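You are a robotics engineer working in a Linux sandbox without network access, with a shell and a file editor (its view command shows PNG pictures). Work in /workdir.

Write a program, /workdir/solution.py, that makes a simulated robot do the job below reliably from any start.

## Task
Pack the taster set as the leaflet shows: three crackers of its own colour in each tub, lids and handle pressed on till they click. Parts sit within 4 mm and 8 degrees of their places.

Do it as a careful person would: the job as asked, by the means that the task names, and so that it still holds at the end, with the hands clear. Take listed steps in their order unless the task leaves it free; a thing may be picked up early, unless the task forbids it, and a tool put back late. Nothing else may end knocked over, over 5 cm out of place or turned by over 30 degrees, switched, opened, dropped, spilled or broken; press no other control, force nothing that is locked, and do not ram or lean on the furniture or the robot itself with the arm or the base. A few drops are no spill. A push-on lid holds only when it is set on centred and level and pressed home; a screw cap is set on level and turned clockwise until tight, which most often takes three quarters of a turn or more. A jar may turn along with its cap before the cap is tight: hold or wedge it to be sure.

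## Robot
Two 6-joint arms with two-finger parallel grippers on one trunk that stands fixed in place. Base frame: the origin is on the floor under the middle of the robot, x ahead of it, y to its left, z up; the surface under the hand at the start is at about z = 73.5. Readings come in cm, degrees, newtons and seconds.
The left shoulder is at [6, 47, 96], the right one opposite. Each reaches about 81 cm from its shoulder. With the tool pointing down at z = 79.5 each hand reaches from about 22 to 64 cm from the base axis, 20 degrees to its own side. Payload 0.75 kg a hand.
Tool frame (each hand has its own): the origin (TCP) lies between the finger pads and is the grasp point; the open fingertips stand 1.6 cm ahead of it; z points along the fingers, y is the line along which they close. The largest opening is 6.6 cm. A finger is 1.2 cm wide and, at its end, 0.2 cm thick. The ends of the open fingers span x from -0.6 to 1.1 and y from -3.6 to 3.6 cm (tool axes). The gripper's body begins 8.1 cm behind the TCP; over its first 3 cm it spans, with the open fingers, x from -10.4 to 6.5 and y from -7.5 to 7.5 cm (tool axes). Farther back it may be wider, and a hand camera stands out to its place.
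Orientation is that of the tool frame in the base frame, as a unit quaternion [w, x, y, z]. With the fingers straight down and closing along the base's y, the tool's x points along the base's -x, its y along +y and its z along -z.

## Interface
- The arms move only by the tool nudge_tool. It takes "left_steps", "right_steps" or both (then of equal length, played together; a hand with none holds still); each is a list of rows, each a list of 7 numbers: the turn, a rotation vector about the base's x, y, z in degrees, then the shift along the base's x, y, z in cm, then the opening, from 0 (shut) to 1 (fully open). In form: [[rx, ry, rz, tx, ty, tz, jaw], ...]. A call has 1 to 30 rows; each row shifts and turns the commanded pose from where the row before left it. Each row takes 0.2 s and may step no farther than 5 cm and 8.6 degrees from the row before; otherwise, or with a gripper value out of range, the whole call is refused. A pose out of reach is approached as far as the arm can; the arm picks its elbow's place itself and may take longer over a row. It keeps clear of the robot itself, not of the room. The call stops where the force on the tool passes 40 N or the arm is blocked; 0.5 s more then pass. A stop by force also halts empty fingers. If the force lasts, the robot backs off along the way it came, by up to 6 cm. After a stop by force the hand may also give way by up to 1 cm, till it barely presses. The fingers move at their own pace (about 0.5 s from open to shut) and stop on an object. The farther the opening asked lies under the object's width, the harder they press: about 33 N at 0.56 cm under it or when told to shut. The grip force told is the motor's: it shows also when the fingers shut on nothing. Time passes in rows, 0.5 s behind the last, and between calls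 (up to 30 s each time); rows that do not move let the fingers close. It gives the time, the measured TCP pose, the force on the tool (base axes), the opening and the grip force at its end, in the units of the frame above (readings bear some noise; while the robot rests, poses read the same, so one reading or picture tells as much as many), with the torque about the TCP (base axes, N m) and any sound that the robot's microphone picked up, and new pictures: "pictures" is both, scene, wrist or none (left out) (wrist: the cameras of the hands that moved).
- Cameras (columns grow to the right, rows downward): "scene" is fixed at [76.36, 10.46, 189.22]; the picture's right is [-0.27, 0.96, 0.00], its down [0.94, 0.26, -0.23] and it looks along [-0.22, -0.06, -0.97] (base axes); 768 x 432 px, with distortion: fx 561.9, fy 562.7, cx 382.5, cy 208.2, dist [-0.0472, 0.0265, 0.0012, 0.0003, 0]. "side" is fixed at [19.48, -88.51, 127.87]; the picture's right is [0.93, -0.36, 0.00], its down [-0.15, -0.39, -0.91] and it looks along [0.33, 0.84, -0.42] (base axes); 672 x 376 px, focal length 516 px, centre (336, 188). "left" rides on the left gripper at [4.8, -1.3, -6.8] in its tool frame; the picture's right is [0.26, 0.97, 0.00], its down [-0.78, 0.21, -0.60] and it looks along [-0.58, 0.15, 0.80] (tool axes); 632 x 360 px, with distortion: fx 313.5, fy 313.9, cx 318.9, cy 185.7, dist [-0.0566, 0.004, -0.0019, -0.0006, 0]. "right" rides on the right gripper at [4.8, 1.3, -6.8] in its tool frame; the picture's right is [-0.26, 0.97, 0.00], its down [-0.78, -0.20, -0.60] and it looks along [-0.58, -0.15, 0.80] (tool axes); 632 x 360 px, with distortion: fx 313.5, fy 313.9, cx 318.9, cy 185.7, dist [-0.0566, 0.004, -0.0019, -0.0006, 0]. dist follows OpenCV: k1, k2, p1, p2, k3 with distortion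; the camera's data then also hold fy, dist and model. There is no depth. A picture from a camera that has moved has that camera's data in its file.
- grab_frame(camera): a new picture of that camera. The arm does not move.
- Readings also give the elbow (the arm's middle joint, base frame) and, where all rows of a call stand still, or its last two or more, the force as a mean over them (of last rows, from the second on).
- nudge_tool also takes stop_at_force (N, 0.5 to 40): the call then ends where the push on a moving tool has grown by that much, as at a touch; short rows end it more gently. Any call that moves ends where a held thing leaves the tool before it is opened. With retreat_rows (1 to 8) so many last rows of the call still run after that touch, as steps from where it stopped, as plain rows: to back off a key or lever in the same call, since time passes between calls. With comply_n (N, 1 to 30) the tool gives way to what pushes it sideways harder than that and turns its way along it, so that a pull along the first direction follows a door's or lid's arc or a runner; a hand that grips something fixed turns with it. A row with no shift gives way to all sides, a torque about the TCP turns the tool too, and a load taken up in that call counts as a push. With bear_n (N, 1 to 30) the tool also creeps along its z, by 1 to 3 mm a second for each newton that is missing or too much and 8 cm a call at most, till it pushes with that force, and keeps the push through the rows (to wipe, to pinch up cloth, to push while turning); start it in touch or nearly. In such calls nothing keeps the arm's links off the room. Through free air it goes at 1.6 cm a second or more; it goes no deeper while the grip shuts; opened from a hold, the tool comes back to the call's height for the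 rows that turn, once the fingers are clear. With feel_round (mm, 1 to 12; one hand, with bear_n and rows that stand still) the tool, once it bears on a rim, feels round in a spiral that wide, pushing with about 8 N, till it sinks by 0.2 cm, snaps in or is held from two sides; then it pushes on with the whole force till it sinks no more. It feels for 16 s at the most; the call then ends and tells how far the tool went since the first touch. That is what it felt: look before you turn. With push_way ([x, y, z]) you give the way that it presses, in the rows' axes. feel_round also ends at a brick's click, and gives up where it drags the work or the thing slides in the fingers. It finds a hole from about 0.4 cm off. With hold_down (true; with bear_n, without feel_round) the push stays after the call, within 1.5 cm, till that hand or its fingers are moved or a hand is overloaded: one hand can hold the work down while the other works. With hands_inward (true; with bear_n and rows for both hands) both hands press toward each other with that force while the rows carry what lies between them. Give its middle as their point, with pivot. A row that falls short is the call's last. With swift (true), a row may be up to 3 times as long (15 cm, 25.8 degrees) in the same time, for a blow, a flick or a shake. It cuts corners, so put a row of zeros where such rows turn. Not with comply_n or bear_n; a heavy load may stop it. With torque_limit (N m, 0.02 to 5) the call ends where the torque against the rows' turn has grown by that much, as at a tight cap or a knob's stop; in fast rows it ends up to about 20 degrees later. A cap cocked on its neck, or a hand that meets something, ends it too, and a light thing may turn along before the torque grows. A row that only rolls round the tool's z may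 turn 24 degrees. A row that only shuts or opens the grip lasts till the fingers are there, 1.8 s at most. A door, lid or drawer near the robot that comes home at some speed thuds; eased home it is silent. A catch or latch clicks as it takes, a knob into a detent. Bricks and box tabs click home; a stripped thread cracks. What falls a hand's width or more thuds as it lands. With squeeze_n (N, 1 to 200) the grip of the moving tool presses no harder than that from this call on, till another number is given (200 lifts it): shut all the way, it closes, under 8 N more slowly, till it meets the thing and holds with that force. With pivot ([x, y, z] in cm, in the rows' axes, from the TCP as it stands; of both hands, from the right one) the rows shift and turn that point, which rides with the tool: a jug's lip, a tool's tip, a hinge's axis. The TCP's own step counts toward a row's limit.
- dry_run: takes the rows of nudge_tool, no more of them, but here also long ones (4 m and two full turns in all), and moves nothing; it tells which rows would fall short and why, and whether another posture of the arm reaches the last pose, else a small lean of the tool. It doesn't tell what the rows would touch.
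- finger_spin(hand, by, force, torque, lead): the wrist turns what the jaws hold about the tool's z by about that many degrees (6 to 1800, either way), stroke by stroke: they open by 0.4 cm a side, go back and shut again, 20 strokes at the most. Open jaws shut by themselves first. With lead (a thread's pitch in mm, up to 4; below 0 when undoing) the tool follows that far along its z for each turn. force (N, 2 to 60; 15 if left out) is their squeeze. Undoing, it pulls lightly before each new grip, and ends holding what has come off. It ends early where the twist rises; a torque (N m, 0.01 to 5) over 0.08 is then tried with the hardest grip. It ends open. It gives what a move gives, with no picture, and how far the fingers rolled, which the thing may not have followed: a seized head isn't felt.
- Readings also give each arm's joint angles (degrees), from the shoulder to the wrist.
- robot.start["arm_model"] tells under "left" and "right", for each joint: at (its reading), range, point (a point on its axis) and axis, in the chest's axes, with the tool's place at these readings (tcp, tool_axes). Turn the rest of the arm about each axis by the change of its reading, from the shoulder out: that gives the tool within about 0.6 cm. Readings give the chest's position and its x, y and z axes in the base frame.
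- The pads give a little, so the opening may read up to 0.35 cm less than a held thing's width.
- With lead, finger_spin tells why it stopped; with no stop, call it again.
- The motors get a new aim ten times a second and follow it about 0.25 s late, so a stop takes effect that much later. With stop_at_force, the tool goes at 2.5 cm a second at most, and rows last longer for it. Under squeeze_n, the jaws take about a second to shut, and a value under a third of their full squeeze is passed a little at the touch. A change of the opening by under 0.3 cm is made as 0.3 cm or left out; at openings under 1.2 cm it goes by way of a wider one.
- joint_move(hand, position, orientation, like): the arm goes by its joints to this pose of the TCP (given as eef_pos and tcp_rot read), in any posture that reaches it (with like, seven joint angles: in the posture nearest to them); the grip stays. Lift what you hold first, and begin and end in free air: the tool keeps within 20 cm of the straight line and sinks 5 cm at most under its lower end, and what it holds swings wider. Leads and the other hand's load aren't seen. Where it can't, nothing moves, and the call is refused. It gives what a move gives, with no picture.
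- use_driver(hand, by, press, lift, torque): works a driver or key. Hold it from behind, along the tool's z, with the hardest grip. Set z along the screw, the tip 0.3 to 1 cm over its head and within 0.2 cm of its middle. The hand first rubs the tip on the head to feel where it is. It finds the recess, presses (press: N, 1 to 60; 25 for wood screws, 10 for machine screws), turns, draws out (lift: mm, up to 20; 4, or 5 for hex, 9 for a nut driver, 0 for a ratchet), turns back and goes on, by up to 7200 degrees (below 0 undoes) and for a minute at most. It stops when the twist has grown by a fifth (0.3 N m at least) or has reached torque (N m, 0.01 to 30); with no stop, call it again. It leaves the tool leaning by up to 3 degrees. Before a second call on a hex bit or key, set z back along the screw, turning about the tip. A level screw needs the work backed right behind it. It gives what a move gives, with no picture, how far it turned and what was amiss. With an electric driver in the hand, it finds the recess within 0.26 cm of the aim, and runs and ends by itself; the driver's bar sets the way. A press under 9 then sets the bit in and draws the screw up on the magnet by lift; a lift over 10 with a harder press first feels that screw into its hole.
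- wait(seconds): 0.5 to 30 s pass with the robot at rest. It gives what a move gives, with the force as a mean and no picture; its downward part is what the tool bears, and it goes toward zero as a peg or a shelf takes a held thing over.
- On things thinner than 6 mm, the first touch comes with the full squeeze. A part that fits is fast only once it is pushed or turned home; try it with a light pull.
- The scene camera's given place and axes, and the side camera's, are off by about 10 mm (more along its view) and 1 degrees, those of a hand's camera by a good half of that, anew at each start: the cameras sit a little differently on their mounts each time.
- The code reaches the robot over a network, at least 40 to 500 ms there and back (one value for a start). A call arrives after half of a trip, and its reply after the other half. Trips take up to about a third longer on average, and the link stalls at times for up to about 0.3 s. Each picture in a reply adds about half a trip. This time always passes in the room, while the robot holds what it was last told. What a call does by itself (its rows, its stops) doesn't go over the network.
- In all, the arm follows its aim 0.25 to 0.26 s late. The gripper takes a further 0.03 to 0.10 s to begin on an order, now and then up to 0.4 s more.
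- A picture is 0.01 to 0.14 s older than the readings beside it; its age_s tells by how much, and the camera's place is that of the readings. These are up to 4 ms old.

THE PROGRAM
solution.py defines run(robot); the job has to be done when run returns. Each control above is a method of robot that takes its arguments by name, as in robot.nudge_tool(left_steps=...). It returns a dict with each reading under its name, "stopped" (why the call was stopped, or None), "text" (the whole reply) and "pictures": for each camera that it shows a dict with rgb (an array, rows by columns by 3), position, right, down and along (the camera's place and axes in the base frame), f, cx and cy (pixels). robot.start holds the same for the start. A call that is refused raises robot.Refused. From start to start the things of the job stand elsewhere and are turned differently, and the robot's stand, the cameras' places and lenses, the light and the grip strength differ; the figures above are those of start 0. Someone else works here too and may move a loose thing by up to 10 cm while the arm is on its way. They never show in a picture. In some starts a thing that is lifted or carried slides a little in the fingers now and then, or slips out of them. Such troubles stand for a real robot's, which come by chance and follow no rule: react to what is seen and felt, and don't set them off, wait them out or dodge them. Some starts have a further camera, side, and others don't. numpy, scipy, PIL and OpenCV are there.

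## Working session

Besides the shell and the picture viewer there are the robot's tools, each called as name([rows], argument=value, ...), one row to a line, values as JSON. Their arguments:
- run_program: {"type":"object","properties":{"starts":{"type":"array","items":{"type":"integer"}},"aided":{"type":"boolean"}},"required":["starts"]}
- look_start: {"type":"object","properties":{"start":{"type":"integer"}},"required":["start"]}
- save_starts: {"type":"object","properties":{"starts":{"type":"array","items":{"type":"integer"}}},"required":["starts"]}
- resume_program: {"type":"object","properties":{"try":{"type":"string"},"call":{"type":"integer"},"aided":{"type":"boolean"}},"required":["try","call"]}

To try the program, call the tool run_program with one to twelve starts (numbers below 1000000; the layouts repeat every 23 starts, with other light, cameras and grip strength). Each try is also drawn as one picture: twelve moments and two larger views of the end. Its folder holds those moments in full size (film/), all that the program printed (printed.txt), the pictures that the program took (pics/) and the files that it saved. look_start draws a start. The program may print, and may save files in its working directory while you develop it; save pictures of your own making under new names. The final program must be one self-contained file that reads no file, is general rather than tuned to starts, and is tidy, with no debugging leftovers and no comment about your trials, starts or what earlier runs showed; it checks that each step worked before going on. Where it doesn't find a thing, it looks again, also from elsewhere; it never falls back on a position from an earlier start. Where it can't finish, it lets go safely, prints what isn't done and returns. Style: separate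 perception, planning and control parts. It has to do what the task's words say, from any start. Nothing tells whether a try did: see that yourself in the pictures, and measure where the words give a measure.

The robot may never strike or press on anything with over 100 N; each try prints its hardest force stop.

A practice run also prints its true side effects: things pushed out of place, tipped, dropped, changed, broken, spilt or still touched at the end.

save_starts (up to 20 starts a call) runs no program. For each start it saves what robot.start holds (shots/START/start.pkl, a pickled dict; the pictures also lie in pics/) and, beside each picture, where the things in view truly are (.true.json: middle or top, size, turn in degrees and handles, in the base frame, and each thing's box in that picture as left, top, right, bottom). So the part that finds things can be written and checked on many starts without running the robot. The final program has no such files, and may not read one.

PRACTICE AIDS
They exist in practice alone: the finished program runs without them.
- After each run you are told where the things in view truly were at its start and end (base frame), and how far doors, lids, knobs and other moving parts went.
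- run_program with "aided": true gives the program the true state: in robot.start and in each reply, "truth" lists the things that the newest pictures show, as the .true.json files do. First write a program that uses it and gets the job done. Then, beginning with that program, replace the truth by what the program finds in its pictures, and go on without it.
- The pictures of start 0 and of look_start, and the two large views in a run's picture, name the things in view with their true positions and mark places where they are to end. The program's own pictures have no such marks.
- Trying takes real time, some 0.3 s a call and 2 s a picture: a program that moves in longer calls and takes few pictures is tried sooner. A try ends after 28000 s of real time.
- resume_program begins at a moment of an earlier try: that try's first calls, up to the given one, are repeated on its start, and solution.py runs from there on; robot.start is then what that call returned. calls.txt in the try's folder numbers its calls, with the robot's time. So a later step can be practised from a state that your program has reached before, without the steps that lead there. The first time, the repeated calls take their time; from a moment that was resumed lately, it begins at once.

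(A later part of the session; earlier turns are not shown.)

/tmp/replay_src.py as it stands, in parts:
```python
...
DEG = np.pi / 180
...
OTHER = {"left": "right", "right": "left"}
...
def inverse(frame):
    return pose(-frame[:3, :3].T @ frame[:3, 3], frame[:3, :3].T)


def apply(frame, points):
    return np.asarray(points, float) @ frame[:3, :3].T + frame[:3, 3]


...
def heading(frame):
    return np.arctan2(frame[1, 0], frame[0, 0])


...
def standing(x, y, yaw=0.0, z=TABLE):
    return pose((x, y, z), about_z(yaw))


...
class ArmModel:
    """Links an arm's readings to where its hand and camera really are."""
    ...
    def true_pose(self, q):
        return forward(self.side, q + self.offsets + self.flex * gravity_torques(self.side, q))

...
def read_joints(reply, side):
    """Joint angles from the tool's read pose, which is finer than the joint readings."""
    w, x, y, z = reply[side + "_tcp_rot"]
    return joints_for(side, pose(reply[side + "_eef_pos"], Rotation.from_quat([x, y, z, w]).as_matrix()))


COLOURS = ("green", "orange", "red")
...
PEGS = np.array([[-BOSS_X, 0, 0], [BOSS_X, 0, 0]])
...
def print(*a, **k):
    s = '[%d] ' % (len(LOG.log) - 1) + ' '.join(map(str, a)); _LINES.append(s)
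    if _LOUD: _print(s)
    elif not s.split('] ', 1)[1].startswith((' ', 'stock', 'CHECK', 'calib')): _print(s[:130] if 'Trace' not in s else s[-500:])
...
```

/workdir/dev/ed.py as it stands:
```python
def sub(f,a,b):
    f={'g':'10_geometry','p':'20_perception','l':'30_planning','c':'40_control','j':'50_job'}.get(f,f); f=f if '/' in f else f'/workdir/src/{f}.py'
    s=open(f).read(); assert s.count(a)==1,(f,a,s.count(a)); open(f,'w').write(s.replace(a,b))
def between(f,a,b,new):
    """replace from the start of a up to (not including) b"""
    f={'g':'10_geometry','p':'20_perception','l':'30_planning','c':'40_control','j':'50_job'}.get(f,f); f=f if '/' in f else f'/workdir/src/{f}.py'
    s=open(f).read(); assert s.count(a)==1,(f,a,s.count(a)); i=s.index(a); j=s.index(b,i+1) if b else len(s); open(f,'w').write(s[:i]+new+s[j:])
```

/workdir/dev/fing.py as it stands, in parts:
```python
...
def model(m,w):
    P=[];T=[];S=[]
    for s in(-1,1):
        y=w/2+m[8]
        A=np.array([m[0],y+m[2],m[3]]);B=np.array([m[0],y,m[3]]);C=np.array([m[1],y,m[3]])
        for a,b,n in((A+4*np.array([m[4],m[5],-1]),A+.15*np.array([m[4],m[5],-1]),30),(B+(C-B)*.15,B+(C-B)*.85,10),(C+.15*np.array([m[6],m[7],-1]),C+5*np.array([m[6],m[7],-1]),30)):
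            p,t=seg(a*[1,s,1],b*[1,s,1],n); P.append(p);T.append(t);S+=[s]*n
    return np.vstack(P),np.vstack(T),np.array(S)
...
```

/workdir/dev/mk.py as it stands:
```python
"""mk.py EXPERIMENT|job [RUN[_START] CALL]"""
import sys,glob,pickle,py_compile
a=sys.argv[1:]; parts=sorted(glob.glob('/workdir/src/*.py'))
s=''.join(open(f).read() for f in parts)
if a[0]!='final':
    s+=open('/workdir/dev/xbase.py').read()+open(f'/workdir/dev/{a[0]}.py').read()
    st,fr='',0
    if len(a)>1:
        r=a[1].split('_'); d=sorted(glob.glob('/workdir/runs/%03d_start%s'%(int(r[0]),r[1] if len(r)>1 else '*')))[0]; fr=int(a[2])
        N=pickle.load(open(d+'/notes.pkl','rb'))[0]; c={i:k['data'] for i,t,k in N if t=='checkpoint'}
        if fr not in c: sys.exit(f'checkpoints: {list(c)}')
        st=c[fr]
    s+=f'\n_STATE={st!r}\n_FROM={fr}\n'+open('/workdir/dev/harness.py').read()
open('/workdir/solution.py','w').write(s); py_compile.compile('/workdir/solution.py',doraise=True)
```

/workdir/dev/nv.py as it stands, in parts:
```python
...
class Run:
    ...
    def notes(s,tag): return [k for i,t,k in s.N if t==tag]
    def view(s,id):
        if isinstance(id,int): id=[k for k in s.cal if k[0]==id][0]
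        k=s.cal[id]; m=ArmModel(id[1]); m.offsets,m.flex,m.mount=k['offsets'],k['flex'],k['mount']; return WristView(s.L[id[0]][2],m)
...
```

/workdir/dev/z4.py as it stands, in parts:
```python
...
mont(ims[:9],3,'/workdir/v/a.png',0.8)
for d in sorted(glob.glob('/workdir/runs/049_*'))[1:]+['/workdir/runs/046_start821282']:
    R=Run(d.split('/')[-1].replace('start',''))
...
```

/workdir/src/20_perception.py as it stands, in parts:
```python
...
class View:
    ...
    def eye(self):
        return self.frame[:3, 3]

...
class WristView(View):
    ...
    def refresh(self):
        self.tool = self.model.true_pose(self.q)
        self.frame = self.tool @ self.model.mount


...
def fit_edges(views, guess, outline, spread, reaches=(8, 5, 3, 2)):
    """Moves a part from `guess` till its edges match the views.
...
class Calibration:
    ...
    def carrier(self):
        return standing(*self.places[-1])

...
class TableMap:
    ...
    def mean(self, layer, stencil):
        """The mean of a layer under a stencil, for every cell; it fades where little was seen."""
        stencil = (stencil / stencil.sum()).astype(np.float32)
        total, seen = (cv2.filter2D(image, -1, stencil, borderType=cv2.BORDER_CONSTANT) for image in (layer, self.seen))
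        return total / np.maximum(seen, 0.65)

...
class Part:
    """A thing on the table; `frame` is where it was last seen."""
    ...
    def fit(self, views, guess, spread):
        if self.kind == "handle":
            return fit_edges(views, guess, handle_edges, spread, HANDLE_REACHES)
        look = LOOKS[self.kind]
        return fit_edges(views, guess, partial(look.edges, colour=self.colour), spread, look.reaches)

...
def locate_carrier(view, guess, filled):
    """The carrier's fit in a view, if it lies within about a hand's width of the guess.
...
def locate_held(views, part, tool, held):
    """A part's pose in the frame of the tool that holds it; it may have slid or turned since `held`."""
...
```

View /workdir/v/a.png

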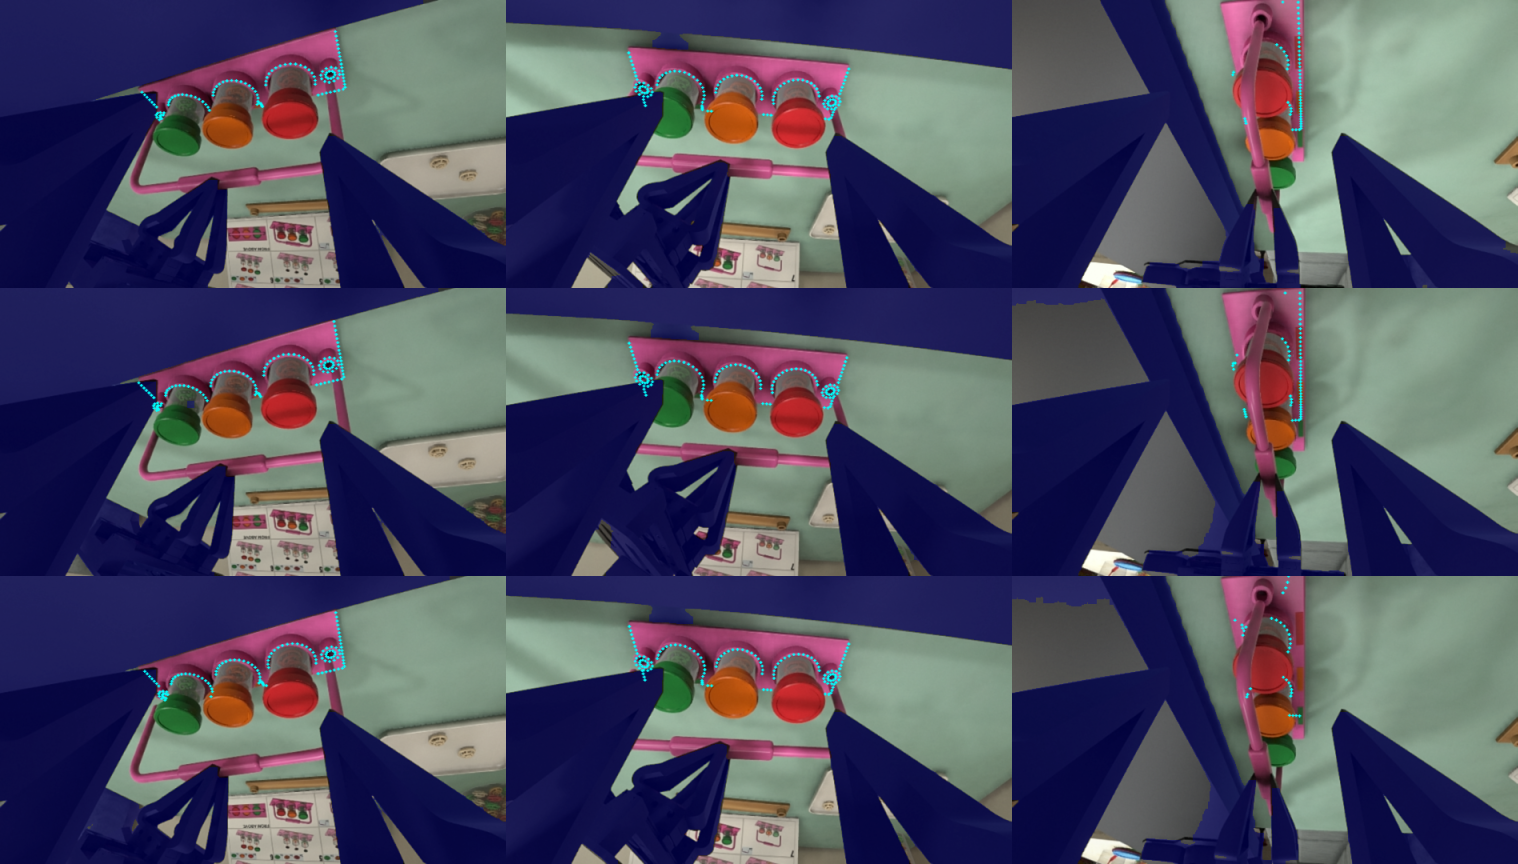

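```bash
cd /workdir && cat > dev/z5.py <<'E'
from nv import *
import glob,copy
rng=np.random.default_rng(0)
for d in sorted(glob.glob('/workdir/runs/049_*'))[1:]+['/workdir/runs/046_start821282']:
    R=Run(d.split('/')[-1].replace('start',''))
    for k in R.notes('handle'):
        if len(k['ids'])==3:
            c=[q for q in R.notes('carrier') if q['id']==k['ids'][0]][0]['found']; c=standing(*c[:2,3],heading(c)); e=partial(carrier_edges,filled=COLOURS); out=[]; base=None
            other=OTHER[k['ids'][0][1]]
            for s in (0,.3,.3,.5,.5):
                vs=[R.view(i) for i in k['ids']]; off=rng.normal(size=6)*s*DEG*np.array([.4,.4,.4,1,1,1])
                for v in vs: v.model.offsets=v.model.offsets+off; v.refresh()
                f0=locate_carrier(vs[0],c,COLOURS); c2=standing(*f0.frame[:2,3],heading(f0.frame)) if f0 else c
                f=fit_edges(vs,c2,e,np.r_[0.5, 0.5, 0.03, 1e-4, 1e-4, 0.02])
                res=[]
                for sp,rc in ((np.r_[[0.08]*3,[0.15*DEG]*3],(4,3,2)),(np.r_[[0.15]*3,[0.3*DEG]*3],(7,4,3,2))):
                    ws=[copy.copy(v) for v in vs]; own=[fit_edges([v],f.frame,e,sp,rc) for v in ws]
                    for v,o in zip(ws,own): v.frame=f.frame@inverse(o.frame)@v.frame
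                    h=Part('handle','pink').fit(ws,k['last'] if k['last'][2,3]>60 else k['last'],np.r_[[.6]*3,[2*DEG]*3]) if k['last'][2,3]>60 else None
                    if h is None:
                        m=[q for q in R.cal.values() if q['id'][1]==other][-1]; am=ArmModel(other); am.offsets,am.flex=m['offsets'],m['flex']
                        T=am.true_pose(read_joints(R.L[k['ids'][0][0]][2],other)); h=Part('handle','pink').fit(ws,T@k['last'],np.r_[[.6]*3,[2*DEG]*3])
                    P=apply(inverse(f.frame)@h.frame,PEGS)
                    if base is None: base=P
                    res.append('%.2f/%.2f e%.2f'%(np.mean([o.share for o in own]),h.share,np.linalg.norm((P-base)[:,:2],axis=1).max()))
                out.append('%.2f[%s]'%(f.share,' | '.join(res)))
            print(R.name,'  '.join(out))
E
cd dev && python z5.py
```

```text
049_830001 0.93[0.95/0.65 e0.00 | 0.95/0.65 e0.01]  0.75[0.75/0.63 e0.07 | 0.95/0.64 e0.00]  0.74[0.85/0.52 e0.02 | 0.95/0.64 e0.02]  0.73[0.85/0.61 e0.11 | 0.85/0.61 e0.10]  0.72[0.74/0.60 e0.07 | 0.92/0.65 e0.02]
049_831014 0.89[0.92/0.65 e0.00 | 0.93/0.64 e0.03]  0.70[0.78/0.59 e0.06 | 0.89/0.63 e0.05]  0.85[0.90/0.63 e0.13 | 0.90/0.65 e0.03]  0.78[0.84/0.64 e0.06 | 0.87/0.63 e0.05]  0.78[0.80/0.59 e0.09 | 0.91/0.65 e0.02]
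049_832027 0.79[0.80/0.71 e0.00 | 0.81/0.71 e0.01]  0.53[0.61/0.69 e0.04 | 0.82/0.74 e0.11]  0.58[0.65/0.67 e0.27 | 0.81/0.74 e0.06]  0.54[0.61/0.56 e0.20 | 0.82/0.72 e0.08]  0.69[0.76/0.64 e0.22 | 0.76/0.67 e0.18]
049_833040 0.85[0.86/0.68 e0.00 | 0.86/0.68 e0.01]  0.72[0.86/0.68 e0.04 | 0.86/0.67 e0.03]  0.61[0.76/0.57 e0.04 | 0.87/0.67 e0.02]  0.84[0.86/0.68 e0.01 | 0.86/0.68 e0.00]  0.56[0.74/0.50 e0.05 | 0.85/0.67 e0.03]
049_834053 0.89[0.93/0.68 e0.00 | 0.93/0.68 e0.01]  0.75[0.73/0.65 e0.39 | 0.92/0.67 e0.01]  0.69[0.90/0.67 e0.07 | 0.92/0.67 e0.04]  0.85[0.90/0.67 e0.09 | 0.92/0.68 e0.04]  0.63[0.83/0.68 e0.29 | 0.89/0.67 e0.15]
049_835066 0.88[0.89/0.67 e0.00 | 0.89/0.66 e0.02]  0.57[0.80/0.55 e0.37 | 0.84/0.59 e0.24]  0.84[0.88/0.67 e0.05 | 0.88/0.67 e0.01]  0.70[0.79/0.58 e0.37 | 0.84/0.65 e0.16]  0.61[0.61/0.58 e0.55 | 0.81/0.60 e0.47]
049_840131 0.87[0.91/0.71 e0.00 | 0.92/0.71 e0.01]  0.54[0.69/0.66 e0.46 | 0.89/0.70 e0.05]  0.47[0.45/0.62 e1.20 | 0.48/0.69 e1.18]  0.68[0.75/0.60 e0.48 | 0.75/0.66 e0.37]  0.55[0.74/0.67 e0.06 | 0.90/0.70 e0.05]
046_821282 0.76[0.88/0.68 e0.00 | 0.89/0.68 e0.04]  0.40[0.45/0.59 e0.77 | 0.48/0.66 e0.89]  0.81[0.87/0.67 e0.04 | 0.88/0.68 e0.05]  0.70[0.82/0.58 e0.26 | 0.90/0.68 e0.03]  0.55[0.54/0.40 e0.71 | 0.55/0.41 e0.59]
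```

```bash
cd /workdir/dev && sed -i 's/((np.r_\[\[0.08\]\*3,\[0.15\*DEG\]\*3\],(4,3,2)),(np.r_\[\[0.15\]\*3,\[0.3\*DEG\]\*3\],(7,4,3,2)))/((np.r_[[0.15]*3,[0.3*DEG]*3],(7,4,3,2)),(np.r_[[0.2]*3,[0.4*DEG]*3],(11,7,4,3,2)))/' z5.py && python z5.py
```

```text
049_830001 0.93[0.95/0.65 e0.00 | 0.95/0.65 e0.00]  0.75[0.95/0.64 e0.01 | 0.96/0.64 e0.01]  0.74[0.95/0.64 e0.03 | 0.95/0.65 e0.02]  0.73[0.85/0.61 e0.09 | 0.95/0.65 e0.02]  0.72[0.92/0.65 e0.03 | 0.95/0.64 e0.02]
049_831014 0.89[0.93/0.64 e0.00 | 0.93/0.65 e0.01]  0.70[0.89/0.63 e0.07 | 0.89/0.63 e0.06]  0.85[0.90/0.65 e0.03 | 0.91/0.64 e0.03]  0.78[0.87/0.63 e0.07 | 0.91/0.63 e0.04]  0.78[0.91/0.65 e0.04 | 0.91/0.64 e0.03]
049_832027 0.79[0.81/0.71 e0.00 | 0.81/0.71 e0.00]  0.53[0.82/0.74 e0.11 | 0.82/0.73 e0.08]  0.58[0.81/0.74 e0.06 | 0.81/0.73 e0.04]  0.54[0.82/0.72 e0.07 | 0.82/0.72 e0.05]  0.69[0.76/0.67 e0.18 | 0.77/0.68 e0.16]
049_833040 0.85[0.86/0.68 e0.00 | 0.86/0.68 e0.00]  0.72[0.86/0.67 e0.03 | 0.87/0.68 e0.02]  0.61[0.87/0.67 e0.02 | 0.86/0.68 e0.02]  0.84[0.86/0.68 e0.01 | 0.86/0.68 e0.00]  0.56[0.85/0.67 e0.03 | 0.86/0.67 e0.03]
049_834053 0.89[0.93/0.68 e0.00 | 0.93/0.68 e0.01]  0.75[0.92/0.67 e0.01 | 0.93/0.67 e0.01]  0.69[0.92/0.67 e0.03 | 0.92/0.67 e0.03]  0.85[0.92/0.68 e0.04 | 0.93/0.68 e0.02]  0.63[0.89/0.67 e0.14 | 0.91/0.67 e0.07]
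049_835066 0.88[0.89/0.66 e0.00 | 0.89/0.67 e0.01]  0.57[0.84/0.59 e0.26 | 0.89/0.66 e0.03]  0.84[0.88/0.67 e0.02 | 0.88/0.67 e0.01]  0.70[0.84/0.65 e0.18 | 0.86/0.66 e0.07]  0.61[0.81/0.60 e0.45 | 0.84/0.61 e0.38]
049_840131 0.87[0.92/0.71 e0.00 | 0.92/0.71 e0.00]  0.54[0.89/0.70 e0.04 | 0.91/0.70 e0.03]  0.47[0.48/0.69 e1.20 | 0.48/0.67 e1.12]  0.68[0.75/0.66 e0.38 | 0.90/0.66 e0.20]  0.55[0.90/0.70 e0.05 | 0.92/0.71 e0.03]
046_821282 0.76[0.89/0.68 e0.00 | 0.89/0.68 e0.02]  0.40[0.48/0.66 e0.92 | 0.48/0.65 e0.94]  0.81[0.88/0.68 e0.03 | 0.88/0.68 e0.03]  0.70[0.90/0.68 e0.03 | 0.90/0.68 e0.03]  0.55[0.55/0.41 e0.55 | 0.59/0.52 e0.78]
```

```bash
cd /workdir && python - <<'E'
import sys; sys.path.insert(0,'/workdir/dev')
from ed import *
between('p','''    fit = fit_edges(views, bench.carrier.frame, edges, np.r_[0.5, 0.5, 0.03, 1e-4, 1e-4, 0.02])''','''

class Bench:''','''    carrier = fit_edges(views, bench.carrier.frame, edges, np.r_[0.5, 0.5, 0.03, 1e-4, 1e-4, 0.02]).frame
    fits = [fit_edges([view], carrier, edges, np.r_[[0.2] * 3, [0.4 * DEG] * 3], (11, 7, 4, 3, 2)) for view in views]
    if sum(fit.agreeing for fit in fits) < 100 or np.mean([fit.share for fit in fits]) < 0.65:
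        return None, None
    for view, tool, fit in zip(views, tools, fits):
        view.frame = inverse(tool) @ carrier @ inverse(fit.frame) @ view.frame
    return carrier, locate_held(views, bench.handle, np.eye(4), held)
''')
E
grep -n -A20 'def locate_over_carrier' src/20_perception.py; (echo "PLAN_=None"; cat dev/x15_body.py) > dev/x15.py; python dev/mk.py x15
```

```text
739:def locate_over_carrier(views, tools, bench, held):
740-    """The carrier's pose, and the handle's in the tool that held it while the views were taken.
741-
742-    Each camera is first set right by the carrier, so that the two agree far better than either
743-    agrees with the arms.
744-    """
745-    edges = partial(carrier_edges, filled=COLOURS)
746-    carrier = fit_edges(views, bench.carrier.frame, edges, np.r_[0.5, 0.5, 0.03, 1e-4, 1e-4, 0.02]).frame
747-    fits = [fit_edges([view], carrier, edges, np.r_[[0.2] * 3, [0.4 * DEG] * 3], (11, 7, 4, 3, 2)) for view in views]
748-    if sum(fit.agreeing for fit in fits) < 100 or np.mean([fit.share for fit in fits]) < 0.65:
749-        return None, None
750-    for view, tool, fit in zip(views, tools, fits):
751-        view.frame = inverse(tool) @ carrier @ inverse(fit.frame) @ view.frame
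752-    return carrier, locate_held(views, bench.handle, np.eye(4), held)
753-
754-
755-class Bench:
756-    """What is known of the things on the table."""
757-
758-    def __init__(self):
759-        self.carrier, self.handle, self.stand = Part("carrier", "pink"), Part("handle", "pink"), Part("stand", "wood")
```

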